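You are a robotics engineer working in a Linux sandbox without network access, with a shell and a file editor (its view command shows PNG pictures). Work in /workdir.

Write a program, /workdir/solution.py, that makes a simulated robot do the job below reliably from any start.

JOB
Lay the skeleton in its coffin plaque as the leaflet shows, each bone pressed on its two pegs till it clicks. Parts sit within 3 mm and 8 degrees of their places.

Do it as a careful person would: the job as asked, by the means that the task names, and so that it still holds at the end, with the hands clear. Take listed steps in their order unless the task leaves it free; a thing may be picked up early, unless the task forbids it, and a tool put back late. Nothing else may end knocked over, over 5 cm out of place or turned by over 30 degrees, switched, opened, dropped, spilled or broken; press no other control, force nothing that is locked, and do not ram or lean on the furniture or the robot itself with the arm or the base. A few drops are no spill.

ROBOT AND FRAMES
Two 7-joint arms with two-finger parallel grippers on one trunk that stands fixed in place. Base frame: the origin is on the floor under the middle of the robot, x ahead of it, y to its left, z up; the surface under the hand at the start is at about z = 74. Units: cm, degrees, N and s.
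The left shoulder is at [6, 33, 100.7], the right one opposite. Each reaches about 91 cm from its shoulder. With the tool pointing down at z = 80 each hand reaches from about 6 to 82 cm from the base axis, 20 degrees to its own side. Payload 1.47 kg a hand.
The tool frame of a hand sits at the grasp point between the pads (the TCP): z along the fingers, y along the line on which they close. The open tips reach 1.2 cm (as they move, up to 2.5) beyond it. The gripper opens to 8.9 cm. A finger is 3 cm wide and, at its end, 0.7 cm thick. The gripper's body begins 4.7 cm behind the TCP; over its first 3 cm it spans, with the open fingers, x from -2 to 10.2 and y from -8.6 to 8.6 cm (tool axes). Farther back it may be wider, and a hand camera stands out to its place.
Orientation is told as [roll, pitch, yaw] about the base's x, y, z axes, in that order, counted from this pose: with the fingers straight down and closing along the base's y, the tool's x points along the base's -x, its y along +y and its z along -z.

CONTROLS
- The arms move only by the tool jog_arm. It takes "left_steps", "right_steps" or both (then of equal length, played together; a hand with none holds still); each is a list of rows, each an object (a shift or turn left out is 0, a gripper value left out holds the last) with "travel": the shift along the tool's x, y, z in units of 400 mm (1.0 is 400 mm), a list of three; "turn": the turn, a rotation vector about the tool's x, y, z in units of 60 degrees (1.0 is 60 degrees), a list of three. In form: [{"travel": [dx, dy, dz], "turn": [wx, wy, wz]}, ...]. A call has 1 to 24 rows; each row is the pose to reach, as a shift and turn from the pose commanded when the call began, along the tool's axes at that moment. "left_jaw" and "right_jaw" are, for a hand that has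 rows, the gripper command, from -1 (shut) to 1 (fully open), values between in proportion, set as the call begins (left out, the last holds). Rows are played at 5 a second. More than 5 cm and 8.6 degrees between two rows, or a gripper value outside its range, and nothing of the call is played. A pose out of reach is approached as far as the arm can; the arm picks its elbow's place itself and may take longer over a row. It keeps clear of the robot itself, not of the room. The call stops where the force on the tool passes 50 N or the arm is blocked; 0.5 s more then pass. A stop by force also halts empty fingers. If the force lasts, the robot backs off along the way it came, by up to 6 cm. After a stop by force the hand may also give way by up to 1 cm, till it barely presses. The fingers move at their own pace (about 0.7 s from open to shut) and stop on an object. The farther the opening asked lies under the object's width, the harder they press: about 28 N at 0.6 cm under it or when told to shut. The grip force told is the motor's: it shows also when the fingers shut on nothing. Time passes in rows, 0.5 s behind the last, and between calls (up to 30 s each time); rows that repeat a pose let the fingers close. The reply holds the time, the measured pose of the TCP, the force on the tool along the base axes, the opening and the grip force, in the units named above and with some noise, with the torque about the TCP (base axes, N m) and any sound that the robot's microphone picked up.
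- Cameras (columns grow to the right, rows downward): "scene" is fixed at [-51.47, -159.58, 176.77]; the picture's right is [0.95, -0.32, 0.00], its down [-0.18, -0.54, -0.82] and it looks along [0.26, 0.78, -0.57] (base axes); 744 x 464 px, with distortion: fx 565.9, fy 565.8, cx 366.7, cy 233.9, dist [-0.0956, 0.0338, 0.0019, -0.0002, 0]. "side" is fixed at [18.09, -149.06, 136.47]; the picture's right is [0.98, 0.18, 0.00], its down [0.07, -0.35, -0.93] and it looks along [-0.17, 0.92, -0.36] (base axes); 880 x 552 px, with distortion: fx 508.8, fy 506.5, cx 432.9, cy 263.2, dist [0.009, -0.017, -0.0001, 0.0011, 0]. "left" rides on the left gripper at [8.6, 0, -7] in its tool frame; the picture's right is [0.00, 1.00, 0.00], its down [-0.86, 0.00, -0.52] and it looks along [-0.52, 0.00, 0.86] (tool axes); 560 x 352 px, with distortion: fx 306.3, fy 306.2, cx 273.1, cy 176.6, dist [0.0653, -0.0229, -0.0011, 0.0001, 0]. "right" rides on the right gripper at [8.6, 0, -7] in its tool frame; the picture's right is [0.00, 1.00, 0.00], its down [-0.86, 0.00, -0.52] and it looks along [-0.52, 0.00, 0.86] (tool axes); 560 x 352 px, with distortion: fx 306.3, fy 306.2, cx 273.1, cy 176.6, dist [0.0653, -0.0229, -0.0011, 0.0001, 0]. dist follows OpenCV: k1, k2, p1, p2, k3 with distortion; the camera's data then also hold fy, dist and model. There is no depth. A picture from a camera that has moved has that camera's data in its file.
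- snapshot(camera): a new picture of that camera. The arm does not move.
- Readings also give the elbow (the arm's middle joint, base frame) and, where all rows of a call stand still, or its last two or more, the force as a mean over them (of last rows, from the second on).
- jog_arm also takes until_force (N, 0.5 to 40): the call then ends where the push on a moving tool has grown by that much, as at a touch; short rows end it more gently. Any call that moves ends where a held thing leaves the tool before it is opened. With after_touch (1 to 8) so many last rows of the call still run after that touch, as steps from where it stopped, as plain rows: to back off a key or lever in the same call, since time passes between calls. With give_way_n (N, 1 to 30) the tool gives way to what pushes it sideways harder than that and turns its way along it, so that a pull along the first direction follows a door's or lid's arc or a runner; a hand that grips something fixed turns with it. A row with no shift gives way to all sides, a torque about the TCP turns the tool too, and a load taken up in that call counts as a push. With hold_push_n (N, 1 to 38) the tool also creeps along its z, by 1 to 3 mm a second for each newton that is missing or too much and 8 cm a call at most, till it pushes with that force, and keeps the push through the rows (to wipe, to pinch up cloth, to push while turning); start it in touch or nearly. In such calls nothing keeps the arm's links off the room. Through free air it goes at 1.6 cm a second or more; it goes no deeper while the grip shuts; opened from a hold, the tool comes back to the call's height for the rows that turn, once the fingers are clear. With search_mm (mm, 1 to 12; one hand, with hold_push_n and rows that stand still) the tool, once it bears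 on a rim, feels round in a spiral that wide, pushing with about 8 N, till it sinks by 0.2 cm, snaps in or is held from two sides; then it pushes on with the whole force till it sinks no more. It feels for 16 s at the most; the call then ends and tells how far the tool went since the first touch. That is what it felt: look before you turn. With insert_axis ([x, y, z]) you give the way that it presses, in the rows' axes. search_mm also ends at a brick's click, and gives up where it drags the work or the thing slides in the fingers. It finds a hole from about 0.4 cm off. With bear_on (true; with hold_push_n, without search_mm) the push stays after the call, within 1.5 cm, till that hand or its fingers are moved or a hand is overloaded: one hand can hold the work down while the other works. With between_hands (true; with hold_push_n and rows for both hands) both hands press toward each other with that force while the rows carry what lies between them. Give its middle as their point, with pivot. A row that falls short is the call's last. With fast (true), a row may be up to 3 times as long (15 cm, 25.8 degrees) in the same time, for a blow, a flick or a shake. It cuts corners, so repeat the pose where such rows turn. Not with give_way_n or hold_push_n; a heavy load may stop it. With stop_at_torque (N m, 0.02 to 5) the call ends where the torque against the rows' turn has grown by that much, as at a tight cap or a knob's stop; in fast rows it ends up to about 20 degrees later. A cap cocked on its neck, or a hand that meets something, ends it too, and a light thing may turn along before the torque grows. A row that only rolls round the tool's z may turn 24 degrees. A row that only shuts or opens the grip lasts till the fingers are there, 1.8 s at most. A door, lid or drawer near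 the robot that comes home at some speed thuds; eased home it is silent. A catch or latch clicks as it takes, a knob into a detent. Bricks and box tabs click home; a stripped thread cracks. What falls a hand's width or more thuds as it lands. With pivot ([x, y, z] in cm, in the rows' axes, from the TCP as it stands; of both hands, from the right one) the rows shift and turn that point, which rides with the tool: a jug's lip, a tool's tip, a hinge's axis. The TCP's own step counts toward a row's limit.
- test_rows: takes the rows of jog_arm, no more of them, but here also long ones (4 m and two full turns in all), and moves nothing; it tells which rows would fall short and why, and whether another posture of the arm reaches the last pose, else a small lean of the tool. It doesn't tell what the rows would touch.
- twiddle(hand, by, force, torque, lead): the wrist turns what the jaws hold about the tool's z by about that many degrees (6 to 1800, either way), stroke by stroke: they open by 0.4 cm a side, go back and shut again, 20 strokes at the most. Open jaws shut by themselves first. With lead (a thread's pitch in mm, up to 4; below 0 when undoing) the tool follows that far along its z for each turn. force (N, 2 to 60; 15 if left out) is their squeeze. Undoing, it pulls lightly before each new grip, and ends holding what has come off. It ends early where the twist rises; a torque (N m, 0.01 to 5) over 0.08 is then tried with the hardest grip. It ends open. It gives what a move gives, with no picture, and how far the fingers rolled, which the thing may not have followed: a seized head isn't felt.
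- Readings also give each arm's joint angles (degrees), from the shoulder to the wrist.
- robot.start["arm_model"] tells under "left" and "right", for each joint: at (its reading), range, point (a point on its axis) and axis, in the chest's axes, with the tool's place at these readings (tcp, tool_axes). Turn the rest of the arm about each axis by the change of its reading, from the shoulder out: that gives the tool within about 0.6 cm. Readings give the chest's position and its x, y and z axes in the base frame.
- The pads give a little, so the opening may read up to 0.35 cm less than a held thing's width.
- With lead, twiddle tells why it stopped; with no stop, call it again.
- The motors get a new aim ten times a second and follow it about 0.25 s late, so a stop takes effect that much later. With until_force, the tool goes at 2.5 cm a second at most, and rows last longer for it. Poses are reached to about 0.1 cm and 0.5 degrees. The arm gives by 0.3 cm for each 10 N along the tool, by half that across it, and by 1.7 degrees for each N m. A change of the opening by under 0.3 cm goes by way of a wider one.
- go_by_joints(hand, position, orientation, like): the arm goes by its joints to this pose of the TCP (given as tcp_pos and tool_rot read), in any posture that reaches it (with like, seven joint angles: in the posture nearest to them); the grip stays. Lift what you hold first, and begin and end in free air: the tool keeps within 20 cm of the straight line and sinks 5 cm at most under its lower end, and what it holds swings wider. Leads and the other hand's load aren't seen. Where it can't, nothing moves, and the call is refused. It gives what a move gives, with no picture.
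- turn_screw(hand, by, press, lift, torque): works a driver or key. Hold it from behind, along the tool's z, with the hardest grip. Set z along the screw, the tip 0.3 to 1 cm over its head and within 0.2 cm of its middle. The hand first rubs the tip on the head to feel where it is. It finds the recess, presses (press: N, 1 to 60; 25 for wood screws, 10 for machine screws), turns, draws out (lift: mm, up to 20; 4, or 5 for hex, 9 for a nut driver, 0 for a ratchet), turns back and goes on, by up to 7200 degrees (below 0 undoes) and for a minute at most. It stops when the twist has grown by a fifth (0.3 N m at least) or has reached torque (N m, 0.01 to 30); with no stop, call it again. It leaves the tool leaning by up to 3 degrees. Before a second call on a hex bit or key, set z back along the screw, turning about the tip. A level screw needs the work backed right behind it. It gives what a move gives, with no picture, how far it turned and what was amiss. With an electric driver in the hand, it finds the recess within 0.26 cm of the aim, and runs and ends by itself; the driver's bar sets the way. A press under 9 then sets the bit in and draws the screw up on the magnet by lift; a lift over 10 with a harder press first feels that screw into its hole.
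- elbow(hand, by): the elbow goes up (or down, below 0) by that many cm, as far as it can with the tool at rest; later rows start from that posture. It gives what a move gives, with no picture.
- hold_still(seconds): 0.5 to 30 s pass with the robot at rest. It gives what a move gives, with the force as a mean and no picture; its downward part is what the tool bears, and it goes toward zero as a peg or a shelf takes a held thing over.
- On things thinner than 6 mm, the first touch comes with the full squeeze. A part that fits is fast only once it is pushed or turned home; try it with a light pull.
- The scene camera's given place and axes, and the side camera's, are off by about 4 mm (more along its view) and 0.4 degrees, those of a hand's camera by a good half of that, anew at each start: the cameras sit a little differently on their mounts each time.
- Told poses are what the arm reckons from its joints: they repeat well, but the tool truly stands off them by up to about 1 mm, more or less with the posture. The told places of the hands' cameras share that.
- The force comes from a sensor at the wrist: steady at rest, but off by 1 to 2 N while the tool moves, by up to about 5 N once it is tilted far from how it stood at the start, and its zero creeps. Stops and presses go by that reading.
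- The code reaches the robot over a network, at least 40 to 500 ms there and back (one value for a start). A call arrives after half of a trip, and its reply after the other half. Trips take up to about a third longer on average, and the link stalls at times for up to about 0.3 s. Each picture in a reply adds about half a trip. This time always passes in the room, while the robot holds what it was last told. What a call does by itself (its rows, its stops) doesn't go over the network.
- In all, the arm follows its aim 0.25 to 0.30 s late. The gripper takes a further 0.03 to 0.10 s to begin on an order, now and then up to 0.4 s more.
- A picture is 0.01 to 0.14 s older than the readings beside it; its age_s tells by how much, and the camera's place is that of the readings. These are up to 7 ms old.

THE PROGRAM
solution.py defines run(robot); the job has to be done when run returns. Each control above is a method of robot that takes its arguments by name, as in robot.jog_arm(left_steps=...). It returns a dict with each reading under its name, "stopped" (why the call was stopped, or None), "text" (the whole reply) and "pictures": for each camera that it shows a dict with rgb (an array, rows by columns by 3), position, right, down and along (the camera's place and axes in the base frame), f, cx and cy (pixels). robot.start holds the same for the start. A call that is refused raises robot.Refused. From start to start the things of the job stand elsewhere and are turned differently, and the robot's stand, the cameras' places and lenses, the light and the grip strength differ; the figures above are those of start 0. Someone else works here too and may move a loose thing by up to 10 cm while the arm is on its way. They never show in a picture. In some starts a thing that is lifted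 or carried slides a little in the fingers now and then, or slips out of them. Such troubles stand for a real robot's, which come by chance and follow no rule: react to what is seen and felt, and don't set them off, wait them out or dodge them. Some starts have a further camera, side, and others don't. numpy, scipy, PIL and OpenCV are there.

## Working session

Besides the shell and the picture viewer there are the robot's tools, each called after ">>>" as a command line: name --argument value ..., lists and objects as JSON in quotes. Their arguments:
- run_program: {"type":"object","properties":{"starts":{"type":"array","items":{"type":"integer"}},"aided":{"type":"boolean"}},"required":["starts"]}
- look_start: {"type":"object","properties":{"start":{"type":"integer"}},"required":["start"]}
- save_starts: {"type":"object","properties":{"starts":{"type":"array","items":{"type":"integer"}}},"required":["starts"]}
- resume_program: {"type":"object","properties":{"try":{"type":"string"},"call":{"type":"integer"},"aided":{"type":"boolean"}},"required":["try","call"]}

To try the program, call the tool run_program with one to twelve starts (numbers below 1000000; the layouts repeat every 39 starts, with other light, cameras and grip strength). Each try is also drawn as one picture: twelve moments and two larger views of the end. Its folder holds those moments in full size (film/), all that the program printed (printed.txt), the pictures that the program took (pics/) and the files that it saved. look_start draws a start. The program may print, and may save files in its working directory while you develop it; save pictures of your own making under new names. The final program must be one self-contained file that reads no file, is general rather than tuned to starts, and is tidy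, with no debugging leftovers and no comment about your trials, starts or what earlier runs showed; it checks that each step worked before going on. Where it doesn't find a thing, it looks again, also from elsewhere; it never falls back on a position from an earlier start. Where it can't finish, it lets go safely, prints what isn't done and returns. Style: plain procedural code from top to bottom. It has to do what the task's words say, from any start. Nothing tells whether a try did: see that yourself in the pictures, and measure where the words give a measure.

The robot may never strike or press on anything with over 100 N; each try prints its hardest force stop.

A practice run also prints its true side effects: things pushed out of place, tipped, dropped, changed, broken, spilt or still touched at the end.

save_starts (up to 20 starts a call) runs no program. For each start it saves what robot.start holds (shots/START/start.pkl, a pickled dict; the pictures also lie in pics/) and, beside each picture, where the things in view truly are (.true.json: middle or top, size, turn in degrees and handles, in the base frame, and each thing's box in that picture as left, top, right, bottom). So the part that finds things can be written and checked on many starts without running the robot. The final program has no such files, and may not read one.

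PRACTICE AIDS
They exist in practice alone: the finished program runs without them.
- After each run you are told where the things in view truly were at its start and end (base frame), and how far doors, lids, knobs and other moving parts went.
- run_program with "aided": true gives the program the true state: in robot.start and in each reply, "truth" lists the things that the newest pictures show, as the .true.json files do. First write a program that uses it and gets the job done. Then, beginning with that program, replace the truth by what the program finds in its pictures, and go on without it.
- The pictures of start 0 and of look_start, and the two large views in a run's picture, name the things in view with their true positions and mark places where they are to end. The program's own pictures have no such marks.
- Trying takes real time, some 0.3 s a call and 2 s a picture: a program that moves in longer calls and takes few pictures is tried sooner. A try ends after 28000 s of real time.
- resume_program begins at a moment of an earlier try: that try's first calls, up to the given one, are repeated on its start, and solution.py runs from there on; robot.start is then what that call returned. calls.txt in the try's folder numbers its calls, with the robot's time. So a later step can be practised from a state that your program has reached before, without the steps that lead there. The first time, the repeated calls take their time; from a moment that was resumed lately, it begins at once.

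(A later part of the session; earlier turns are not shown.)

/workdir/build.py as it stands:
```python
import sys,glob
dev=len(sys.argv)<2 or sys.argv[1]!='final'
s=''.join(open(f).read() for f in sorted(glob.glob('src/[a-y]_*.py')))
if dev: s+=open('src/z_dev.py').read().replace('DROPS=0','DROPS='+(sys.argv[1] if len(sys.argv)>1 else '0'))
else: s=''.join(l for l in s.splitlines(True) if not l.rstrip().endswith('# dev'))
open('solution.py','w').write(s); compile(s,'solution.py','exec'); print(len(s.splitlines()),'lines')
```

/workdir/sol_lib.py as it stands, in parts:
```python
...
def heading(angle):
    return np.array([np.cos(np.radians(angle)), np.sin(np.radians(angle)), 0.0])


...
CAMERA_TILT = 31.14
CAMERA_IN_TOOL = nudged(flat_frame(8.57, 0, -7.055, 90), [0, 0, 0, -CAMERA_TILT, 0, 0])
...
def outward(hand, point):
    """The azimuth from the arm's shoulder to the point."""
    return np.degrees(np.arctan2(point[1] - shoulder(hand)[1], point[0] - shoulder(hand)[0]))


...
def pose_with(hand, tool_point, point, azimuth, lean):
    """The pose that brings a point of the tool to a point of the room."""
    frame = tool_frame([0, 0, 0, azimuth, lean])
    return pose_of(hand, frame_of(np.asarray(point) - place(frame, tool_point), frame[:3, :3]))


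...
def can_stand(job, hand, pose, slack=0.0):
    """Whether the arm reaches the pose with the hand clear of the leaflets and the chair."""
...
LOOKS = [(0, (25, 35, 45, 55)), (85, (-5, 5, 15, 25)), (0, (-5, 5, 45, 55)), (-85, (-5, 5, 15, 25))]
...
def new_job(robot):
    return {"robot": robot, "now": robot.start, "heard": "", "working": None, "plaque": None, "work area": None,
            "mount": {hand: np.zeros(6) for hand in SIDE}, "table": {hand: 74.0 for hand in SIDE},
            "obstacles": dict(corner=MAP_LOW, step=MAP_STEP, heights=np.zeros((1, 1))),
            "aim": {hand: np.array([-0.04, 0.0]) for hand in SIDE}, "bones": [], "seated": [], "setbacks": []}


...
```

```bash
cd /workdir; sed -n 78,205p src/d_task.py; cat src/z_dev.py; cat ed.py
```

```text
        return False
    job["mount"][hand], job["table"][hand] = fit.x[:6], fit.x[8]
    job["plaque"] = flat_frame(*fit.x[6:])
    return True


def locate_plaque(job, hand):
    """Look from above whether the plaque still lies where it did, and note its new place if not."""
    for distance, turn in ((34, 0), (42, 25), (42, -25)):
        view = look_at(job, hand, job["plaque"][:3, 3], distance, turn)
        plaque = find_plaque([view], job["table"][hand]) if view else None
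        if plaque is not None:
            log("plaque", plaque[:2, 3], yaw_of(plaque), "was", job["plaque"][:2, 3], yaw_of(job["plaque"]))  # dev
            if np.abs(place(plaque, PURPLE_FACE) - place(plaque_for(job, hand), PURPLE_FACE)).max() > 0.45:
                job["plaque"] = plaque
            sight_pegs(job, hand, view)
            log("  by pegs", job["plaque"][:2, 3], yaw_of(job["plaque"]))  # dev
            return True
    return False


def note_bones(job, hand, view, centre=None, radius=None):
    """Bring the list of loose bones up to date with a picture, or with its part round the centre."""
    low, high = (MAP_LOW, MAP_HIGH) if centre is None else (centre[:2] - radius, centre[:2] + radius)
    found = []
    for bone in find_bones(view, low, high, top_of_loose(job, hand)):
        middle = bone["frame"][:3, 3]
        if height_at(job["obstacles"], middle) <= 4 and outside_plaque(place(np.linalg.inv(job["plaque"]), middle)) > 0.5:
            found.append(bone)
    for bone in found:
        same = [old for old in job["bones"] if covers(old, bone["frame"][:3, 3], 0.5)]
        if all(old["likeness"] < bone["likeness"] or old["kind"] == bone["kind"] and centre is not None for old in same):
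            forget(job, bone)
            job["bones"].append(bone)
    return found


def forget(job, bone):
    job["bones"] = [other for other in job["bones"] if not covers(other, bone["frame"][:3, 3], 0.5)]


def survey(job):
    """Ready both arms and their cameras, and find the plaque, the leaflets and the bones."""
    start = [prepare(job["now"]["pictures"][hand], job["mount"][hand]) for hand in SIDE]
    for hand in SIDE:
        here = measured_pose(job, hand)
        glide(job, hand, [np.array([*rest_pose(hand)[:3], *here[3:]])])
        if not take_posture(job, hand, rest_pose(hand)):
            return False
    table = job["table"]["left"]
    job["plaque"] = find_plaque(start, table)
    middle = 0.0 if job["plaque"] is None else np.clip(job["plaque"][1, 3], -10, 15)
    views = {hand: sweep(job, hand, middle) for hand in SIDE}
    job["plaque"] = find_plaque(views["left"] + views["right"], table)
    if job["plaque"] is None:
        views = {hand: sweep(job, hand, middle, -4) for hand in SIDE}
        job["plaque"] = find_plaque(views["left"] + views["right"], table)
    if job["plaque"] is None:
        return False
    job["obstacles"] = map_obstacles(start + views["left"] + views["right"], table, job["plaque"])
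    dev_survey(job, job["obstacles"], start + views["left"] + views["right"])  # dev
    for hand in ("right", "left"):
        if not (calibrate(job, hand, views[hand])
                or any(locate_plaque(job, hand) and calibrate(job, hand, []) for _ in range(3))):
            return False
        for view in views[hand]:
            view["frame"] = nudged(view["told"], job["mount"][hand])
            note_bones(job, hand, view)
    parts = [bone["frame"][:2, 3] for bone in job["bones"] if bone["likeness"] > 0.85]
    job["work area"] = cv2.convexHull(np.vstack(parts + [place(job["plaque"], PURPLE_FACE)[:, :2]]).astype(np.float32))
    log("bones", [(b["kind"], round(b["likeness"], 2)) for b in job["bones"]])  # dev
    return True


def candidates(job, kind):
    """The loose bones of a kind, no more than are still to be laid."""
    wanted = sum(slot[0] == kind for slot in SLOTS) - sum(slot[0] == kind for slot in job["seated"])
    bones = sorted((bone for bone in job["bones"] if bone["kind"] == kind), key=lambda bone: -bone["likeness"])
    return [bone for bone in bones[:wanted] if bone["likeness"] > min(bones[0]["likeness"] - 0.1, 0.85)]


def search(job, kind, shift):
    """Look over the whole table again, from places shifted by so much, until a bone of the kind is seen."""
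    for hand in sorted(SIDE, key=lambda one: one != job["working"]):
        for view in sweep(job, hand, np.clip(job["plaque"][1, 3], -10, 15), shift):
            note_bones(job, hand, view)
        if candidates(job, kind):
            return


# ------------------------------------------------------------------------------ choosing a grip

TIP_CLEARANCE = 0.25
CARRY_HEIGHT = 4.8
LOOK_BACK = 4.5


def width_across(kind, turn):
    return BONES[kind]["size"][1 if 45 < turn % 180 < 135 else 0]


def grip_pose(hand, kind, frame, turn, lean):
    """The pose that grips the bone with this top face; at turn 0 the camera faces the bone's head end."""
    span = min(3.0, 0.85 / np.tan(np.radians(lean)))
    if 45 < turn % 180 < 135:
        corner = -0.35 * span
    elif BONES[kind]["reversible"]:
        corner = BONES[kind]["waist"] - 0.2
    else:
        corner = BONES[kind]["waist"] * np.cos(np.radians(turn)) - 0.25 * span
    azimuth = yaw_of(frame) + 90 + turn
    point = frame[:3, 3] + corner * heading(azimuth) + [0, 0, TIP_CLEARANCE - BONE_THICKNESS]
    return pose_with(hand, finger_corner(width_across(kind, turn)), point, azimuth, lean)


def finger_room(job, bone, pose, opening):
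    """How far the opened fingers stay from the plaque and from the other bones."""
    tip = finger_corner(opening)[2]
    outline = [(x, side * (opening / 2 + y), z) for side in (-1, 1) for y in (0, 0.45, 0.9)
               for x in np.linspace(-1.5, 1.5, 6) for z in (tip, tip - 1.0)]
    points = place(tool_frame(pose), outline)
    points = points[points[:, 2] < points[:, 2].min() + 1.4]
    near = [other for other in job["bones"] if other is not bone and other["likeness"] > 0.78
            and np.linalg.norm(other["frame"][:2, 3] - pose[:2]) < 10]
    return min([outside_plaque(place(np.linalg.inv(job["plaque"]), points)).min() - PLAQUE_RIM]
               + [distance_from(other, points).min() for other in near])




# ---- dev only
import pickle as _pk, time as _tm
_DEV = {"n": 0, "truth": None, "lines": []}
_NM={'flat skeleton ribcage':'ribcage','flat skeleton skull':'skull','flat skeleton pelvis':'pelvis','thigh bone':'thigh','shin bone':'shin','flat skeleton foot':'foot','upper arm bone':'upper arm','forearm bone':'forearm','flat skeleton hand':'hand'}
def _f(a):
    if isinstance(a,(np.ndarray,)): return str(np.round(a.astype(float),2).tolist())
    if isinstance(a,(float,np.floating)): return "%.2f"%a
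    if isinstance(a,dict): return " ".join("%s=%s"%(k,_f(v)) for k,v in a.items())
    if isinstance(a,(list,tuple)): return "["+",".join(_f(v) for v in a)+"]"
    return str(a)
def log(*a):
    with open("log.txt","a") as f: f.write("#%d "%_DEV["n"]+" ".join(_f(x) for x in a)+"\n")
class _Wrap:
    def __init__(s,r,job): s.r=r; s.start=r.start; s.Refused=r.Refused; s.job=job
    def __getattr__(s,name):
        def call(**kw):
            try: out=getattr(s.r,name)(**kw)
            except s.r.Refused as e: log("REFUSED",name,str(e)); raise
            _DEV["n"]+=1
            if name=="snapshot":
                _DEV["truth"]=out.get("truth")
                j=s.job
                _pk.dump(dict(picture=out["pictures"][kw["camera"]],hand=kw["camera"],truth=out.get("truth"),now={k:v for k,v in j["now"].items() if k not in("pictures","truth")},mount=j["mount"][kw["camera"]],table=dict(j["table"]),plaque=j["plaque"],seated=list(j["seated"])),open("v%04d.pkl"%_DEV["n"],"wb"))
            else:
                extra=[l for l in out["text"].split("\n") if not l.startswith(("left","right","chest","time")) and "as much as was asked" not in l and l!="heard: snap"]
                if extra: log("NOTE",name,extra)
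                with open("trace.txt","a") as f: f.write("%d %s t=%s %s"%(_DEV["n"],name,out["time"]," | ".join("%s %s %s w=%s F=%s q=%s"%(h[0],out[h+"_tcp_pos"],out[h+"_tool_rot"],out[h+"_gripper_width"],out[h+"_force"],np.round(out[h+"_joint angles"]).astype(int).tolist()) for h in SIDE if h+"_steps" in kw or kw.get("hand")==h))+" "+str(out["stopped"] or "")+" "+str(out.get("heard") or "")+"\n")
            return out
        return call
def dev_wrap(robot,job): return _Wrap(robot,job)
def dev_survey(job,paper,views):
    paper=paper['heights']
    pts=place(flat_frame(0,0,74,0),grid(MAP_LOW,MAP_HIGH,MAP_STEP))
    st=np.array([np.where(in_picture(v,pts)[...,None],sample(v,v["rgb"],pts),0) for v in views]).max(0)
    st[...,0]=np.where(paper>0,255,st[...,0]); st[...,1]=np.where(paper>0,st[...,1]*0.6,st[...,1])
    log("edge",find_edge(views,74,job["plaque"])); cv2.imwrite("leaflets.png",st.transpose(1,0,2)[::-1,::-1,::-1].astype(np.uint8))
def dev_held(tag,job,hand,view,kind,guess,frame,likeness):
    d=np.linalg.inv(guess)@frame
    t=[x for x in _DEV["truth"] or [] if _NM.get(x["name"])==kind and np.linalg.norm(x["centre"][:2]-frame[:2,3])<3]
    tr=[(np.array(x["centre"])+[0,0,0.55]-frame[:3,3]).round(2).tolist()+[round(wrap(2*(x["yaw"]-yaw_of(frame)))/2),x["tilt"]] for x in t]
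    log(tag,kind,"like",likeness,"moved",d[:2,3],yaw_of(d),"w",opening_of(job,hand),"true",tr)
    _pk.dump(dict(tag=tag,kind=kind,guess=guess,frame=frame),open("h%04d.pkl"%_DEV["n"],"wb"))
def dev_truth(kind,frame):
    return [(x["centre"],x["tilt"]) for x in _DEV["truth"] or [] if _NM.get(x["name"])==kind and np.linalg.norm(x["centre"][:2]-frame[:2,3])<6]

DROPS=0
def dev_drop(job,plan,held):
    if not DROPS or plan["slot"] is None: return
    if "rng" not in _DEV:
        _DEV["rng"]=np.random.default_rng(int(abs(job["robot"].start["left_tcp_pos"][0]*100))+DROPS); _DEV["todo"]=set(_DEV["rng"].choice(15,4,replace=False).tolist())
    rng=_DEV["rng"]; k=len(job["seated"]); hand=plan["hand"]
    if k not in _DEV["todo"]: return
    _DEV["todo"].discard(k)
    goal=hover(pose_for(hand,held,nudged(slot_frame(job,hand,plan["slot"]),[0,0,0,0,0,plan["flip"]]))); here=measured_pose(job,hand)
    for _ in range(50):
        f=1-rng.uniform(0,12)/np.linalg.norm((goal-here)[:2]); pose=here+(goal-here)*f
        pose[4]=rng.choice([plan["lean"],plan["lean"],-25,55]); pose[2]+=0 if pose[4]==plan["lean"] else 1.0
        if pose[4]==55: pose[3]=outward(hand,pose)+55*SIDE[hand]
        if can_stand(job,hand,pose): break
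    else: return
    if not travel(job,hand,pose): return
    set_fingers(job,hand,opening_of(job,hand)+0.8); set_fingers(job,hand,0)
    log("DROP",plan["bone"]["kind"],k,pose)
def sub(path, old, new):
    s=open(path).read(); assert s.count(old)==1, (path, s.count(old), old)
    open(path,'w').write(s.replace(old,new))
def cut(path, start, end, new):
    s=open(path).read(); a=s.index(start); b=s.index(end,a) if end else len(s)
    open(path,'w').write(s[:a]+new+s[b:])
A,B,C,D,E,F,Z=['src/'+n+'.py' for n in ('a_model','b_vision','c_motion','d_task','e_rescue','f_run','z_dev')]
```

```bash
cd /workdir; cat src/a_model.py; ls runs | tail -30; cat v/cases.py v/one.py
```

```text
"""Lay the flat skeleton in its coffin plaque, bone by bone in the leaflet's order.

Lengths are in cm and angles in degrees. A part's own frame has x to its right and y toward the
skeleton's head. A tool pose is [x, y, z, azimuth, lean]: the camera side of the hand faces the
azimuth, and the fingers lean that way from the vertical.
"""
from functools import lru_cache
from itertools import product

import cv2
import numpy as np
from scipy import fft, ndimage
from scipy.optimize import least_squares
from scipy.spatial.transform import Rotation

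# ------------------------------------------------------------------------------------ the kit

BONE_THICKNESS = 1.1
HOLE_RADIUS = 0.23
PLAQUE_THICKNESS = 1.2
PLAQUE_RIM = 0.45
PEG_HEIGHT = 0.8
PEG_MIDDLE = PLAQUE_THICKNESS + 0.44
PURPLE_FACE = np.array([(4.25, 13.6), (8.3, 6.1), (4.6, -13.6), (-4.6, -13.6), (-8.3, 6.1), (-4.25, 13.6)])
LEAFLET_SLOPE = 1.8


def oval(x, y, half_width, half_height):
    angles = np.linspace(0, 2 * np.pi, 48, endpoint=False)
    return list(zip(x + half_width * np.cos(angles), y + half_height * np.sin(angles)))


def long_bone(length, slit, waist, lean=10):
    knob, hole = length / 2 - 0.55, length / 2 - 0.8
    reach = hole - (0.58 if slit > 0.1 else 0.6)
    return dict(face=[(0.55, [(0.4, knob)]), (0.55, [(0.4, -knob)]),
                      (0, [(0, knob), (0.62, knob), (0.62, -knob), (0, -knob)])],
                marks=[(slit, [(0, reach), (0, -reach)])],
                holes=[(0, hole), (0, -hole)], size=(1.9, length), waist=waist, lean=lean, reversible=True)


# Faces and printed marks are lists of (rounding, points) and are mirrored in x. "waist" is the y at
# which the fingers bear on the bone, and "lean" suits them best: upright, they wedge between a thigh's knobs.
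BONES = {
    "ribcage": dict(
        face=[(0.15, [(0, 2.45), (1.88, 2.45), (2.26, 1.33), (2.26, -0.33), (1.72, -1.8), (0.65, -1.56), (0, -1.56)]),
              (0.15, [(0, -1.5), (0.56, -1.5), (0.46, -2.45), (0, -2.45)])],
        marks=[(0.115, stroke) for y, tip in ((1.8, 1.84), (1.0, 2.05), (0.21, 2.05), (-0.58, 1.84))
               for stroke in ([(0.5, y), (1.24, y + 0.08)], [(1.24, y + 0.08), (tip, y - 0.24)])],
        holes=[(0, 1.9), (0, -1.2)], size=(4.8, 5.2), waist=0.3, lean=10, reversible=False),
    "skull": dict(
        face=[(0, oval(0, 0.37, 2.1, 1.83)), (0.3, [(0, 0), (0.95, 0), (0.95, -1.9), (0, -1.9)])],
        marks=[(0.16, [p, q]) for p, q in zip(oval(0.9, 0.3, 0.45, 0.45), np.roll(oval(0.9, 0.3, 0.45, 0.45), 1, 0))]
        + [(0, [(0, -0.42), (0.3, -1.0), (0, -1.0)]), (0.04, [(0, -1.6), (1.0, -1.6)]),
           (0.04, [(0.235, -1.3), (0.235, -1.9)]), (0.04, [(0.7, -1.3), (0.7, -1.9)])],
        holes=[(0.9, 0.3), (-0.9, 0.3)], size=(4.2, 4.4), waist=0.37, lean=10, reversible=False),
    "pelvis": dict(
        face=[(0.15, [(0, 0.65), (1.02, 0.76), (2.0, 1.22), (2.55, 0.95), (2.55, -0.08), (1.6, -0.74),
                      (0.98, -1.21), (0, -0.85)])],
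        marks=[(0, oval(0.8, -0.49, 0.29, 0.4))],
        holes=[(1.8, 0.41), (-1.8, 0.41)], size=(5.4, 2.7), waist=0.35, lean=10, reversible=False),
    "thigh": long_bone(5.0, 0.045, -0.65, lean=22),
    "shin": long_bone(4.2, 0.15, -1.35),
    "foot": dict(
        face=[(0.7, [(0, 0.7)]), (0, [(0, 0.8), (0.69, 0.8), (1.0, -1.0), (0, -1.0)]),
              (0.35, [(0.66, -1.05)]), (0.35, [(0, -1.05)])],
        marks=[(0.035, [(0.33, -0.7), (0.33, -1.2)])],
        holes=[(0, 0.8), (0, -0.4)], size=(2.0, 2.8), waist=-0.9, lean=10, reversible=False),
    "upper arm": long_bone(3.7, 0.045, -1.3),
    "forearm": long_bone(3.1, 0.15, -1.1),
    "hand": dict(
        face=[(0.4, [(0, 1.03), (0.55, 1.03), (0.55, 0), (0, 0)]), (0.22, [(0.73, 0.3), (0.9, -0.66)]),
              (0.23, [(0.38, 0), (0.46, -1.06)]), (0.23, [(0, 0), (0, -1.16)])],
        marks=[(0.035, [(0.59, -0.15), (0.68, -0.8)]), (0.035, [(0.2, -0.42), (0.23, -1.1)])],
        holes=[(0, 0.9), (0, 0.0)], size=(2.2, 2.8), waist=-0.55, lean=10, reversible=False),
}

# The leaflet's steps 2 to 10: a bone and the places of its middle on the plaque.
STEPS = [("ribcage", [(0, 5.5)]), ("skull", [(0, 10.6)]), ("pelvis", [(0, 1.29)]),
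         ("thigh", [(-1.9, -2.8), (1.9, -2.8)]), ("shin", [(-1.9, -7.7), (1.9, -7.7)]),
         ("foot", [(-1.9, -11.5), (1.9, -11.5)]), ("upper arm", [(-5.3, 5.7), (5.3, 5.7)]),
         ("forearm", [(-5.3, 2.0), (5.3, 2.0)]), ("hand", [(-5.3, -1.35), (5.3, -1.35)])]
SLOTS = [(kind, place) for kind, places in STEPS for place in places]

# ---------------------------------------------------------------------------------- geometry


def wrap(angle):
    return (angle + 180) % 360 - 180


def heading(angle):
    return np.array([np.cos(np.radians(angle)), np.sin(np.radians(angle)), 0.0])


def frame_of(position, axes):
    frame = np.eye(4)
    frame[:3, :3], frame[:3, 3] = axes, position
    return frame


def flat_frame(x, y, z, yaw):
    return frame_of([x, y, z], np.column_stack([heading(yaw), heading(yaw + 90), [0, 0, 1]]))


def nudged(frame, change):
    """The frame after a shift and a turn (a rotation vector in degrees) along its own axes."""
    return frame @ frame_of(change[:3], Rotation.from_rotvec(change[3:], degrees=True).as_matrix())


def yaw_of(frame):
    return np.degrees(np.arctan2(frame[1, 0], frame[0, 0]))


def place(frame, points):
    """Points of a frame (with two or three coordinates) in the frame that it is given in."""
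    points = np.asarray(points, float)
    return points @ frame[:3, :points.shape[-1]].T + frame[:3, 3]


def height_at(relief, points):
    """The height that a map of heights holds under the points."""
    last = np.array(relief["heights"].shape[::-1]) - 1
    cells = np.clip(np.round((points[..., :2] - relief["corner"]) / relief["step"]), 0, last).astype(int)
    return relief["heights"][cells[..., 1], cells[..., 0]]


def top_face(middle):
    return nudged(middle, [0, 0, BONE_THICKNESS / 2, 0, 0, 0])


def pegs_of(slot):
    kind, middle = slot
    return np.add(BONES[kind]["holes"], middle)

016_start2
016_start3
016_start31
016_start4
016_start5
016_start6
016_start7
016_start8
017_start39
017_start40
017_start41
017_start42
017_start43
017_start44
017_start45
017_start46
017_start47
017_start48
017_start49
017_start50
018_start10
018_start12
018_start14
018_start17
018_start19
018_start22
018_start25
018_start28
018_start33
018_start36
import sys,pickle,glob,re,os,numpy as np
sys.path.insert(0,'/workdir')
import sol_lib as S
from sol_lib import *
from sol_lib import _NM
def cases(batches=('016',)):
    out=[]
    for b in batches:
      for run in sorted(glob.glob(f'/workdir/runs/{b}_start*')):
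        kind=None; last=0
        snaps=sorted(int(f[-8:-4]) for f in glob.glob(run+'/v*.pkl'))
        for l in open(run+'/log.txt'):
            n=int(l.split()[0][1:])
            m=re.match(r'#\d+ (?:NO )?PLAN (ribcage|skull|pelvis|thigh|shin|foot|upper arm|forearm|hand)',l)
            if m: kind=m[1]
            if ' fallen fits' in l:
                s=float(re.search(r'\[\[([\d.]+)',l)[1]) if '[[' in l else 0
                out.append(dict(run=os.path.basename(run),n=n,kind=kind,old=s,snaps=[x for x in snaps if last<x<=n][-4:]))
            if ' fallen fits' in l or ' plaque ' in l or 'close look' in l or ' sits ' in l or 'hover' in l or 'gripped' in l: last=n
    return out
def load(c):
    ds=[pickle.load(open(f"/workdir/runs/{c['run']}/v{n:04d}.pkl",'rb')) for n in c['snaps']]
    vs=[prepare(d['picture'],d['mount']) for d in ds]
    if not ds: return None
    hand=ds[-1]['hand']; table=ds[-1]['table'][hand]
    def aim(v):
        ray=v['told'][:3,:3]@[0,-np.sin(np.radians(6)),np.cos(np.radians(6))]; p=v['told'][:3,3]
        return p+ray*(table+1.5-p[2])/ray[2]
    centre=aim(vs[-1]); keep=[i for i,v in enumerate(vs) if np.linalg.norm(aim(v)-centre)<1.2]
    vs=[vs[i] for i in keep]; ds=[ds[i] for i in keep]
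    truth={}
    for d in ds:
        for x in d['truth'] or []:
            if x['name'] in _NM: truth[(x['name'],tuple(np.round(x['centre'])))]=x
    job=new_job(type("R",(),{"start":0})); job.update(plaque=ds[-1]['plaque'],table=ds[-1]['table'],seated=ds[-1]['seated'],working=hand)
    return job,hand,vs,centre,list(truth.values())
if __name__=='__main__':
    cs=cases(); print(len(cs))
    for c in cs:
        r=load(c)
        if r is None: print(c); continue
        job,hand,vs,centre,truth=r
        t=[(x['centre'],x['tilt']) for x in truth if _NM[x['name']]==c['kind'] and np.abs(np.array(x['centre'])[:2]-centre[:2]).max()<8.5]
        print(c['run'][4:],c['n'],c['kind'],len(vs),c['old'],centre[:2].round(0),t)
from cases import *
from crop import crop
from sol_lib import _NM
cs={(c['run'],c['n']):c for c in cases(('018',))}
rows=[]
for key,p in ((('018_start25',100),(74.2,1.3,76.6)),(('018_start10',567),None),(('018_start10',674),None)):
    c=cs[key]; job,hand,vs,centre,truth=load(c)
    ts=[x for x in truth if _NM[x['name']]==c['kind']]; print(key,len(vs),centre.round(1),[(x['centre'],x['tilt'],x['yaw']) for x in ts])
    if p is None: p=max(ts,key=lambda x:abs(x['centre'][2]-75.8)+x['tilt'])['centre']
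    ims=[crop(v,p,50,3)[0] for v in vs]; rows.append(np.hstack(ims+[ims[0]*0]*(4-len(ims))))
cv2.imwrite('edge1.png',np.vstack(rows)[...,::-1])
```

```bash
cd /workdir; cat src/b_vision.py | sed -n 1,520p | cut -c1-200 | tail -n 260
```

```text
    return place(middle, [starts, starts + EDGE_STEP * np.vstack([directions[seen], [[0, 0, 1]] * len(rims)])])


def edge_field(layers, softness):
    """At each pixel the doubled angle of the edge that runs through it, as a complex number up to length one."""
    slopes = [cv2.Sobel(layer, -1, 0, 1) - 1j * cv2.Sobel(layer, -1, 1, 0) for layer in layers]
    strength = sum(np.abs(slope) ** 2 for slope in slopes)
    field = sum(slope ** 2 for slope in slopes) / ((strength + blur(strength, 1.5)) / 2 + 0.04)
    return blur(field.real, softness) + 1j * blur(field.imag, softness)


def doubled(starts, ends):
    """The doubled angles of pieces of edge, as complex numbers of their length."""
    step = (ends - starts) @ [1, 1j]
    return step ** 2 / (np.abs(step) + 1e-9)


def colour_layers(view):
    return [blur(view["light"], 0.7), blur(warmth(view["rgb"]), 1.0)]


@lru_cache(maxsize=None)
def faces_of(kind):
    """Points all over both faces of a bone, about its middle, but for round its holes."""
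    points = grid((-3, -3), (3, 3), 0.25).reshape(-1, 2)
    points = points[(look_up(drawing(kind)[2], points) < -0.1) & (from_holes(kind, points) > 0.45)]
    return np.array([(x, y, face * BONE_THICKNESS / 2) for x, y in points for face in (1, -1)])


def doubt(kind, middle, ground):
    """One if the bone would lie deep in the known things or float high over them, a little if it grazes them."""
    points = place(middle, faces_of(kind))
    gaps = points[:, 2] - height_at(ground, points)
    return 1.0 if np.percentile(gaps, 20) < -0.3 or gaps.min() > 1.3 else 0.2 * (gaps.min() < -0.6)


def rough_poses(views, kind, centre, reach, ground):
    """Frames for the bone's middle, within reach of the centre, that lay its edges on edges in all views."""
    size = fft.next_fast_len(int(2 * (reach + 4) / EDGE_STEP))
    plane = place(flat_frame(*centre, 0), grid([0, 0], [size - 1] * 2, 1) * EDGE_STEP - reach - 4)
    spots = place(flat_frame(*centre, 0), grid([-reach] * 2, [reach] * 2, EDGE_STEP))
    spots[..., 2] = height_at(ground, spots)
    spots = np.array([spots + [0, 0, height] for height in np.arange(0.55, 4.5, 0.28)])

    def on_plane(camera, points):
        hits = camera + (points - camera) * (centre[2] - camera[2]) / (points[..., 2:] - camera[2])
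        return (hits - plane[0, 0])[..., :2] / EDGE_STEP

    sights = []
    for view in views:
        camera = view["frame"][:3, 3]
        field = edge_field([sample(view, layer, plane) for layer in colour_layers(view)], 0.6) * in_picture(view, plane)
        sights.append((camera, fft.fft2(field), on_plane(camera, spots).astype(np.float32)))
    attitudes = [(way, tilt, turn - way) for tilt in range(0, 91, 15)
                 for way in np.linspace(0, 360, 1 + int(22 * np.sin(np.radians(tilt))), endpoint=False)
                 for turn in range(0, 180 if BONES[kind]["reversible"] else 360, 12)]
    found = []
    for axes in Rotation.from_euler("ZXZ", attitudes, degrees=True).as_matrix():
        levels = int(((edges_of(kind)[0] @ axes[2]).max() + 0.9) / 0.28)
        total, length = 0, 0
        for camera, spectrum, cells in sights:
            edges = visible_edges(kind, frame_of(centre, axes), camera)
            starts, ends = on_plane(camera, edges) - on_plane(camera, centre)
            pattern = np.zeros((size, size), np.complex64)
            np.add.at(pattern, tuple(np.round(starts).astype(int).T[::-1]), doubled(starts, ends))
            score = fft.ifft2(spectrum * fft.fft2(pattern).conj()).real
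            at_spots = cv2.remap(score, np.vstack(cells[:levels]), None, cv2.INTER_NEAREST)
            total += at_spots.reshape(spots[:levels].shape[:3])
            length += np.linalg.norm(ends - starts, axis=1).sum()
        for _ in range(3):
            _, row, column = at = np.unravel_index(total.argmax(), total.shape)
            found.append((total[at] / length ** 0.75, frame_of(spots[at], axes)))
            total[:, max(row - 8, 0):row + 9, max(column - 8, 0):column + 9] = 0
    poses = []
    for _, middle in sorted(found, key=lambda one: -one[0])[:1500]:
        if len(poses) < 36 and sum(np.linalg.norm((middle - other)[:3, 3]) < 0.8 for other in poses) < 3 \
                and doubt(kind, middle, ground) < 1:
            poses.append(middle)
    return poses


def fit_edges(views, fields, kind, middle, steps):
    """Move a bone's middle, by ever smaller steps, until its edges fit best. Gives the fit and the frame."""
    def match(frame):
        total, length = 0, 1e-6
        for view, field in zip(views, fields):
            starts, ends = project(view, visible_edges(kind, frame, view["frame"][:3, 3]))
            total += (ndimage.map_coordinates(field, starts.T[::-1], order=1) @ doubled(starts, ends).conj()).real
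            length += np.linalg.norm(ends - starts, axis=1).sum()
        return total / length

    best = (match(middle), middle)
    for step in steps:
        for change in np.diag([step] * 3 + [40 * step] * 3):
            trials = [nudged(best[1], sign * change) for sign in (1, -1)]
            best = max([best] + [(match(trial), trial) for trial in trials], key=lambda one: one[0])
    return best


def print_vote(views, kind, middle):
    """Above zero if the views show a print on the upper face of that frame, below zero if they show it blank."""
    face = top_face(middle)
    vote = 0
    for view in views:
        toward = place(np.linalg.inv(face), view["frame"][:3, 3])
        facing = toward[2] / np.linalg.norm(toward)
        if facing > 0.25 and in_picture(view, face[:3, 3], 15):
            vote += facing * (print_seen(view, kind, face) - 0.3)
    return vote


def find_fallen(views, kind, centre, reach, ground):
    """Frames for the middle of a bone that lies in any attitude near the centre, each after how well it fits."""
    soft, sharp = ([edge_field(colour_layers(view), softness) for view in views] for softness in (2.0, 0.7))
    fits = [fit_edges(views, soft, kind, middle, (0.15, 0.08))
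            for middle in rough_poses(views, kind, centre, reach, ground)]
    fits = [fit_edges(views, sharp, kind, middle, (0.08, 0.08, 0.04, 0.04, 0.02))
            for _, middle in sorted(fits, key=lambda fit: -fit[0])[:12]]
    log("fallen fits", [(fit[0], fit[1][:3, 3], doubt(kind, fit[1], ground) == 0) for fit in sorted(fits, key=lambda fit: -fit[0])[:12:4]])  # dev
    return [(fit - doubt(kind, middle, ground), middle) for fit, middle in fits]


# ------------------------------------------------------------------ finding the plaque and pegs


def outside_plaque(points):
    """How far points of the plaque's frame lie outside its purple face (below zero: inside)."""
    edges = np.roll(PURPLE_FACE, -1, 0) - PURPLE_FACE
    outward = np.column_stack([-edges[:, 1], edges[:, 0]]) / np.linalg.norm(edges, axis=1)[:, None]
    return (np.asarray(points)[..., :2] @ outward.T - (PURPLE_FACE * outward).sum(1)).max(-1)


def purple_votes(view):
    """1 where the picture is purple, -1 where it is not, and 0 where it is too dark to tell."""
    rgb = blur(view["rgb"], 0.8)
    return np.where(is_purple(rgb), 1.0, np.where(rgb.max(-1) > 40, -1.0, 0.0)).astype(np.float32)


def plaque_pattern(points):
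    outside = outside_plaque(points)
    return (np.where(outside < 0, 1.0, -1.0) * (np.abs(outside) < 2.0)).astype(np.float32)


def find_plaque(views, table):
    """The plaque's frame (on the table) by its purple outline, or None."""
    height = table + PLAQUE_THICKNESS
    votes = [purple_votes(view) for view in views]

    def vote_at(points):
        each = [sample(view, vote, points) * in_picture(view, points) for view, vote in zip(views, votes)]
        return np.clip(np.sum(each, 0), -1, 1).astype(np.float32)

    points = place(flat_frame(0, 0, height, 0), grid((10, -70), (110, 70), 0.6))
    vote = vote_at(points)
    local = grid((-16.8, -16.8), (16.8, 16.8), 0.6)
    best = (0, None)
    for yaw in range(0, 360, 4):
        pattern = plaque_pattern(place(flat_frame(0, 0, 0, -yaw), local))
        _, score, _, (column, row) = cv2.minMaxLoc(cv2.filter2D(vote, -1, pattern / np.abs(pattern).sum()))
        if score > best[0]:
            best = (score, flat_frame(*points[row, column], yaw))
    if best[0] < 0.45:
        return None
    frame = best[1]
    local = grid((-10, -15), (10, 15), 0.15)
    pattern = plaque_pattern(local) * (np.abs(outside_plaque(local)) < 1.0)
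    for step in (0.4, 0.4, 0.2, 0.2, 0.1, 0.1, 0.05):
        for change in np.diag([step, step, 0, 0, 0, 4 * step])[[0, 1, 5]]:
            frame = max((nudged(frame, change * sign) for sign in (0, 1, -1)),
                        key=lambda trial: (vote_at(place(trial, local)) * pattern).sum())
    return nudged(frame, [0, 0, -PLAQUE_THICKNESS, 0, 0, 0])


def find_pegs(view, plaque, pegs, leeway):
    """Look for the pegs within the leeway of where the plaque's frame puts them.

    Gives the numbers of those that are seen, and where they are seen, in that frame."""
    step = 0.06
    points = grid((-8.4, -14.4), (8.4, 14.4), step)
    world = place(nudged(plaque, [0, 0, PEG_MIDDLE, 0, 0, 0]), points)
    rgb = sample(view, blur(view["rgb"], 0.6), world)
    orange = (rgb[..., 0] - rgb[..., 2]) / (rgb[..., 0] + rgb[..., 2] + 20)
    bumps = cv2.morphologyEx(orange, cv2.MORPH_TOPHAT, disc(0.45 / step))
    around = blur(is_purple(rgb), 0.45 / step)
    bumps *= in_picture(view, world) & (around > 0.4)
    smooth = np.minimum(blur(bumps, 0.15 / step), 0.3)
    shifts = grid((-leeway, -leeway), (leeway, leeway), 0.1).reshape(-1, 1, 2)
    best = (0, pegs)
    for turn in np.linspace(-3, 3, 13) * leeway if len(pegs) > 4 else [0]:
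        trials = place(flat_frame(0, 0, 0, turn), pegs)[:, :2] + shifts
        scores = cv2.remap(smooth, ((trials - points[0, 0]) / step).astype(np.float32), None, cv2.INTER_LINEAR).sum(1)
        if scores.max() > best[0]:
            best = (scores.max(), trials[scores.argmax()])
    numbers, seen = [], []
    for number, start in enumerate(best[1]):
        column, row = np.round((start - points[0, 0]) / step).astype(int)
        near = np.s_[max(row - 13, 0):row + 14, max(column - 13, 0):column + 14]
        spot, peak = start, 0
        for _ in range(4):
            values = bumps[near] * (np.linalg.norm(points[near] - spot, axis=-1) < 0.42)
            peak = values.max(initial=0)
            weights = np.clip(values, 0.25 * peak, 0.6 * peak) - 0.25 * peak + 1e-9
            spot = (points[near] * weights[..., None]).sum((0, 1)) / weights.sum()
        if peak > 0.1 and np.linalg.norm(spot - start) < 0.35 and (values > 0.4 * peak).sum() * step ** 2 > 0.07 \
                and in_picture(view, place(plaque, [*spot, PEG_MIDDLE]), border=12):
            numbers.append(number)
            seen.append(spot)
    return np.array(numbers, int), np.reshape(seen, (-1, 2))


def fit_plaque(plaque, pegs, seen, weights):
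    """The plaque's frame that puts the pegs where they are seen, and what is left over at each peg."""
    def left_over(change):
        return place(flat_frame(change[0], change[1], 0, change[2]), pegs)[:, :2] - seen

    fit = least_squares(lambda change: np.append(left_over(change) * weights[:, None], 0.04 * change[2]),
                        [*np.median(seen - pegs, 0), 0], loss="soft_l1", f_scale=0.04)
    return nudged(plaque, [fit.x[0], fit.x[1], 0, 0, 0, fit.x[2]]), np.linalg.norm(left_over(fit.x), axis=1)


# ------------------------------------------------------------------- finding what is in the way

MAP_LOW, MAP_HIGH, MAP_STEP = np.array([10.0, -70.0]), np.array([110.0, 70.0]), 0.5
CHAIR_HEIGHT, CHAIR_REACH = 18.0, 53.0


def find_edge(views, table, plaque):
    """The y of the table's right edge: the straight line at which the picture turns dark."""
    points = place(flat_frame(0, 0, table, 0), grid((32, MAP_LOW[1]), (78, plaque[1, 3] - 20), MAP_STEP))
    light = np.max([sample(view, view["light"], points) * in_picture(view, points) for view in views], axis=0)
    steps = np.median((light[2:] - light[:-2]) * (light[:-2] > 0), axis=1)
    return points[1 + steps.argmax() if steps.max() > 0.25 else (light.min(1) > 0).argmax(), 0, 1]


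def map_obstacles(views, table, plaque):
    """How high things reach over each spot: the leaflets, which lean away from the robot, and the
    back of the chair, which stands by the near half of the table's right edge."""
    points = place(flat_frame(0, 0, table, 0), grid(MAP_LOW, MAP_HIGH, MAP_STEP))
    from_plaque = outside_plaque(place(np.linalg.inv(plaque), points))
    paper, wood = np.zeros((2,) + from_plaque.shape, bool)
    for view in views:
        rgb = sample(view, blur(view["rgb"], 1.0), points)
        seen = in_picture(view, points) & (from_plaque > 1.5)
        table_top = seen & (from_plaque < 22) & (warmth(rgb) > 0.2)
        if table_top.sum() < 400:
            continue
        green = np.percentile(rgb[table_top][:, 1], 70)
        usual = np.median(warmth(rgb[table_top & (rgb[..., 1] > 0.8 * green)]))
        paper |= seen & (warmth(rgb) < 0.45 * usual) & (rgb[..., 1] > 0.9 * green)
        wood |= seen & (warmth(rgb) > 0.75 * usual) & (rgb[..., 1] > 0.6 * green)
    labels, _ = ndimage.label(ndimage.binary_closing(paper & ~wood))
    sheets = np.zeros(paper.shape, np.uint8)
    for label, (rows, columns) in enumerate(ndimage.find_objects(labels), 1):
        cells = np.argwhere(labels == label)[:, ::-1].astype(np.int32)
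        if (rows.stop - rows.start) * MAP_STEP > 9 and points[0, columns.stop - 1, 0] > plaque[0, 3] + 12:
            cv2.fillConvexPoly(sheets, cv2.convexHull(cells), 1)
    behind = np.maximum.accumulate(sheets, axis=1) & ~ndimage.binary_opening(wood, iterations=2)
    heights = ndimage.maximum_filter(np.minimum(LEAFLET_SLOPE * MAP_STEP * np.cumsum(behind, axis=1), 30) * behind, 5)
    heights[(points[..., 1] < find_edge(views, table, plaque) - 2) & (points[..., 0] < CHAIR_REACH)] = CHAIR_HEIGHT
    return dict(corner=MAP_LOW, step=MAP_STEP, heights=heights)
```

```bash
cd /workdir; cat sol_lib.py | md5sum; python3 build.py >/dev/null; cp solution.py sol_lib.py; cp final_v6.py solution.py; cat > /tmp/reach.py <<'E'
import sys; sys.path.insert(0,'/workdir'); sys.path.insert(0,'/workdir/v')
from sol_lib import *
job=new_job(type("R",(),{"start":0}))
def ok(hand,point,distance,turn,leans):
    for extra in (0,5,10):
        for lean in leans:
            azimuth=outward(hand,point)+turn
            tilt=np.radians(lean-CAMERA_TILT+6)
            ray=np.sin(tilt)*heading(azimuth)-[0,0,np.cos(tilt)]
            pose=pose_with(hand,CAMERA_IN_TOOL[:3,3],point-(distance+extra)*ray,azimuth,lean)
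            if pose[2]>job["table"][hand]+6.5 and can_stand(job,hand,pose): return (lean,extra)
for x in (35,45,55,62,66,70,74,78,82):
    row=[]
    for y in (-25,-12,0,12,25):
        p=np.array([x,y,75.5]); hand='left' if y>-6 else 'right'
        a=[ok(hand,p,23,t,l) for t,l in LOOKS]
        b=[ok(hand,p,23,t,(15,25,35,45,55)) for t in (60,-60)]
        c=[ok(hand,p,23,t,(15,25,35,45,55)) for t in (40,-40)]
        row.append("%s|%s|%s"%tuple(",".join('-' if v is None else str(v[0]) for v in q) for q in (a,b,c)))
    print(x,"   ".join("%-27s"%r for r in row))
E
python3 /tmp/reach.py; grep -n "fallen\|DROP\|PLAN\|RESCUE" runs/018_start25/log.txt | head -60
```

```text
868c46ef66b84e5219c8812c9e294249  -
35 -,-5,-5,-5|15,15|15,15        25,-5,-5,-5|15,15|15,15       25,-5,-5,-5|15,15|15,15       25,-5,-5,-5|15,15|15,15       -,-5,-5,-5|15,15|15,15     
45 25,-5,-5,-5|15,15|15,15       25,-5,-5,-5|15,15|15,15       25,-5,-5,-5|15,15|15,15       25,-5,-5,-5|15,15|15,15       25,-5,-5,-5|15,15|15,15    
55 25,-5,-5,-5|15,15|15,15       25,-5,-5,-5|15,15|15,15       25,-5,-5,-5|15,15|15,15       25,-5,-5,-5|15,15|15,15       25,-5,-5,-5|15,15|15,15    
62 25,-5,-5,-5|15,15|15,15       25,-5,-5,-5|15,15|15,15       25,-5,5,-5|15,15|15,15        25,-5,-5,-5|15,15|15,15       25,-5,-5,-5|15,15|15,15    
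66 25,-5,-5,-5|15,15|15,15       25,-5,-5,-5|15,15|15,15       25,-5,5,-5|15,15|15,15        25,-5,-5,-5|15,15|15,15       25,-5,-5,-5|15,15|15,15    
70 25,-5,-5,-5|15,15|15,15       25,-5,5,-5|15,15|15,15        25,-,45,-|15,15|15,15         25,-5,5,-5|15,15|15,15        25,-5,-5,-5|15,15|15,15    
74 25,-5,5,-5|15,15|15,15        25,-,5,-|15,15|15,15          25,-,45,-|25,25|15,15         25,-,5,-|15,15|15,15          25,-5,5,-5|15,15|15,15     
78 25,-,45,-|15,15|15,15         25,-,45,-|25,25|15,15         25,-,45,-|45,45|25,25         25,-,45,-|25,25|15,15         25,-,45,-|15,15|15,15      
82 25,-,45,-|25,25|25,25         25,-,45,-|45,45|25,25         25,-,45,-|-,-|35,35           25,-,45,-|45,45|25,25         25,-,45,-|25,25|25,25      
5:#44 PLAN ribcage hand=right turn=0 lean=26 slot=[ribcage,[0,5.50]] cost=24.87 flip=0 [79.57, -13.93] t 108.00
14:#64 PLAN skull hand=right turn=180 lean=10 slot=None cost=45.77 [60.4, -24.18] t 160.30
18:#78 PLAN skull hand=left turn=0 lean=30 slot=[skull,[0,10.60]] cost=33.77 flip=0 [56.0, -8.0] t 189.70
22:#92 DROP skull 1 [73.99, 2.74, 81.85, -8.32, 30.0]
26:#100 fallen fits [[0.62,[74.27, 1.46, 76.48],False],[0.52,[77.28, 4.56, 76.48],False],[0.45,[65.95, -0.85, 77.77],True]]
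27:#106 fallen fits [[0.54,[79.77, -3.9, 76.11],False],[0.52,[79.74, -4.05, 76.67],True],[0.50,[79.78, -3.53, 74.96],False]]
28:#114 fallen fits [[0.35,[57.33, 3.05, 77.92],True],[0.32,[57.54, 3.33, 78.44],True],[0.30,[66.85, -2.17, 76.52],False]]
29:#118 fallen fits [[0.64,[89.75, 3.74, 76.97],True],[0.62,[89.41, 0.79, 76.25],True],[0.61,[90.25, 4.1, 75.16],False]]
30:#124 fallen fits [[0.59,[66.27, 16.87, 76.25],True],[0.41,[80.02, 11.73, 77.08],True],[0.38,[80.13, 11.78, 75.89],False]]
31:#134 fallen fits [[0.29,[66.71, -4.0, 76.56],True],[0.28,[60.28, -2.82, 77.73],True],[0.26,[62.5, -3.79, 76.4],True]]
32:#138 fallen fits [[0.67,[92.86, -15.88, 74.23],False],[0.63,[91.83, -15.57, 74.28],False],[0.60,[89.85, -14.85, 74.26],False]]
33:#148 fallen fits [[0.30,[66.75, 11.88, 76.76],True],[0.29,[67.67, 12.16, 76.84],True],[0.27,[67.55, 11.93, 75.47],False]]
34:#152 fallen fits [[0.44,[80.3, 17.93, 75.0],False],[0.41,[90.27, 22.15, 75.66],True],[0.39,[82.21, 11.27, 76.58],True]]
35:#152 NO PLAN skull 0 0
36:#170 NO PLAN skull 1 0
38:#191 NO PLAN skull 2 0
41:#203 fallen fits [[0.30,[59.0, -2.86, 74.56],False],[0.28,[62.01, -3.08, 77.2],False],[0.27,[60.72, -3.5, 76.64],True]]
42:#211 fallen fits [[0.30,[50.75, -27.95, 74.58],False],[0.28,[50.79, -26.98, 75.13],False],[0.27,[51.9, -26.73, 75.12],False]]
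43:#219 fallen fits [[0.22,[36.0, -11.78, 77.51],False],[0.19,[36.61, -13.06, 77.02],True],[0.18,[43.24, -15.04, 74.46],False]]
44:#227 fallen fits [[0.38,[71.01, -12.17, 75.64],False],[0.33,[63.52, -2.29, 77.8],True],[0.32,[63.82, -2.52, 77.18],True]]
45:#235 fallen fits [[0.34,[60.51, -0.48, 76.48],True],[0.32,[57.53, 4.14, 76.67],True],[0.31,[57.5, 2.63, 76.49],False]]
46:#243 fallen fits [[0.21,[34.59, -22.85, 76.57],True],[0.19,[35.49, -23.84, 77.64],False],[0.17,[34.49, -22.72, 76.52],True]]
47:#251 fallen fits [[0.28,[71.78, -26.55, 75.24],False],[0.25,[71.49, -12.77, 76.33],False],[0.21,[61.06, -18.62, 75.18],False]]
48:#259 fallen fits [[0.23,[44.57, 5.51, 76.35],True],[0.21,[44.52, 5.67, 76.2],True],[0.20,[45.39, 4.59, 74.0],False]]
49:#263 fallen fits [[0.72,[74.27, 1.19, 76.72],True],[0.61,[62.82, 0.63, 77.79],True],[0.59,[63.01, 0.77, 76.35],False]]
50:#271 fallen fits [[0.35,[63.21, -32.91, 75.4],True],[0.33,[47.87, -32.62, 76.56],True],[0.30,[53.71, -33.05, 75.84],True]]
52:#278 fallen fits [[0.69,[89.08, -7.04, 75.82],True],[0.67,[89.04, -7.03, 76.1],True],[0.65,[89.22, -7.04, 76.16],True]]
53:#288 fallen fits [[0.28,[54.08, 19.69, 74.71],False],[0.25,[50.88, 14.29, 75.25],False],[0.22,[53.81, 23.56, 77.07],True]]
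54:#298 fallen fits [[0.33,[63.08, -33.59, 75.26],True],[0.31,[61.86, -33.56, 75.25],True],[0.28,[73.11, -33.5, 75.15],True]]
55:#302 fallen fits [[0.59,[88.81, -13.11, 75.49],True],[0.57,[88.25, -14.73, 76.5],True],[0.54,[74.94, -22.72, 75.78],True]]
56:#306 fallen fits [[0.60,[89.68, 3.69, 77.13],True],[0.56,[90.03, 3.57, 76.33],True],[0.52,[79.88, -1.62, 76.48],False]]
57:#316 fallen fits [[0.26,[39.0, 23.17, 74.33],False],[0.20,[39.63, 22.71, 75.52],True],[0.20,[40.19, 22.64, 75.84],True]]
58:#324 fallen fits [[0.39,[75.16, 17.44, 75.4],False],[0.30,[70.51, 12.74, 76.49],True],[0.30,[70.63, 11.77, 77.51],True]]
59:#330 fallen fits [[0.57,[79.42, -32.98, 75.49],True],[0.55,[79.71, -32.94, 75.0],False],[0.53,[75.04, -33.04, 74.67],False]]
60:#336 fallen fits [[0.55,[74.69, 17.77, 77.8],True],[0.49,[90.21, 23.73, 76.83],True],[0.45,[78.59, 12.8, 75.33],False]]
61:#344 fallen fits [[0.26,[61.26, 29.98, 74.85],False],[0.23,[61.32, 29.97, 74.82],False],[0.21,[51.36, 36.18, 77.7],False]]
62:#352 fallen fits [[0.38,[74.68, 30.38, 75.43],False],[0.31,[74.99, 30.18, 76.14],False],[0.28,[74.58, 31.15, 75.69],False]]
63:#356 fallen fits [[0.65,[89.86, 27.21, 75.12],False],[0.55,[89.53, 27.67, 75.99],True],[0.52,[89.39, 27.73, 76.74],True]]
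64:#356 NO PLAN skull 3 0
65:#374 NO PLAN skull 4 0
66:#392 NO PLAN skull 5 0
69:#404 fallen fits [[0.30,[58.89, -2.84, 74.54],False],[0.28,[59.32, -3.33, 76.82],True],[0.27,[59.17, -3.29, 76.54],True]]
70:#412 fallen fits [[0.29,[50.82, -27.21, 75.25],False],[0.27,[52.42, -26.86, 75.55],False],[0.25,[50.84, -26.81, 75.37],False]]
71:#420 fallen fits [[0.22,[36.24, -13.42, 76.62],True],[0.19,[45.37, -16.09, 77.19],True],[0.19,[45.51, -15.97, 77.3],True]]
72:#428 fallen fits [[0.38,[71.02, -12.17, 75.65],False],[0.31,[69.2, -4.55, 77.0],True],[0.30,[74.89, -4.76, 77.29],True]]
73:#436 fallen fits [[0.32,[60.58, -0.52, 76.42],True],[0.32,[56.72, 3.23, 77.5],True],[0.31,[57.44, 2.82, 76.51],False]]
74:#444 fallen fits [[0.20,[34.64, -22.87, 76.5],True],[0.16,[34.99, -24.22, 76.75],True],[0.16,[47.39, -25.0, 74.94],False]]
75:#452 fallen fits [[0.32,[70.71, -12.62, 75.35],False],[0.25,[72.39, -26.17, 74.8],False],[0.21,[68.97, -28.61, 75.62],True]]
76:#460 fallen fits [[0.23,[43.9, 6.16, 77.32],False],[0.21,[43.81, 6.16, 77.1],True],[0.21,[45.58, -0.52, 75.09],False]]
77:#464 fallen fits [[0.71,[74.24, 1.19, 76.77],True],[0.55,[62.34, 1.79, 76.25],False],[0.51,[74.41, 1.14, 76.13],False]]
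78:#472 fallen fits [[0.35,[62.57, -32.98, 75.54],True],[0.34,[63.71, -32.88, 75.81],True],[0.33,[63.25, -32.88, 75.43],True]]
80:#479 fallen fits [[0.70,[88.39, -14.33, 75.1],False],[0.66,[89.01, -7.04, 76.2],True],[0.63,[89.5, -14.58, 75.99],True]]
81:#489 fallen fits [[0.27,[54.08, 19.49, 75.12],False],[0.24,[53.96, 19.25, 74.71],False],[0.22,[52.18, 22.68, 76.84],True]]
82:#499 fallen fits [[0.34,[63.23, -33.55, 75.16],False],[0.29,[64.09, -32.9, 75.4],True],[0.28,[63.47, -33.71, 75.45],True]]
83:#503 fallen fits [[0.61,[74.98, -22.52, 76.1],True],[0.59,[88.96, -13.11, 75.76],True],[0.55,[88.4, -14.31, 74.75],False]]
84:#507 fallen fits [[0.60,[89.76, 3.56, 77.2],True],[0.56,[90.01, 3.55, 76.38],True],[0.52,[89.42, 1.13, 75.56],True]]
85:#517 fallen fits [[0.26,[50.24, 15.39, 75.83],False],[0.23,[38.7, 23.27, 74.22],False],[0.22,[44.62, 13.6, 75.93],True]]
86:#525 fallen fits [[0.40,[74.69, 17.62, 75.98],False],[0.33,[74.87, 17.48, 76.31],False],[0.27,[70.67, 12.73, 77.2],True]]
87:#531 fallen fits [[0.61,[75.1, -33.07, 76.88],True],[0.57,[79.61, -33.02, 75.5],True],[0.55,[79.56, -33.0, 75.61],True]]
88:#537 fallen fits [[0.53,[90.52, 24.0, 76.42],True],[0.49,[78.52, 13.09, 76.25],True],[0.47,[79.94, 12.61, 76.74],True]]
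```

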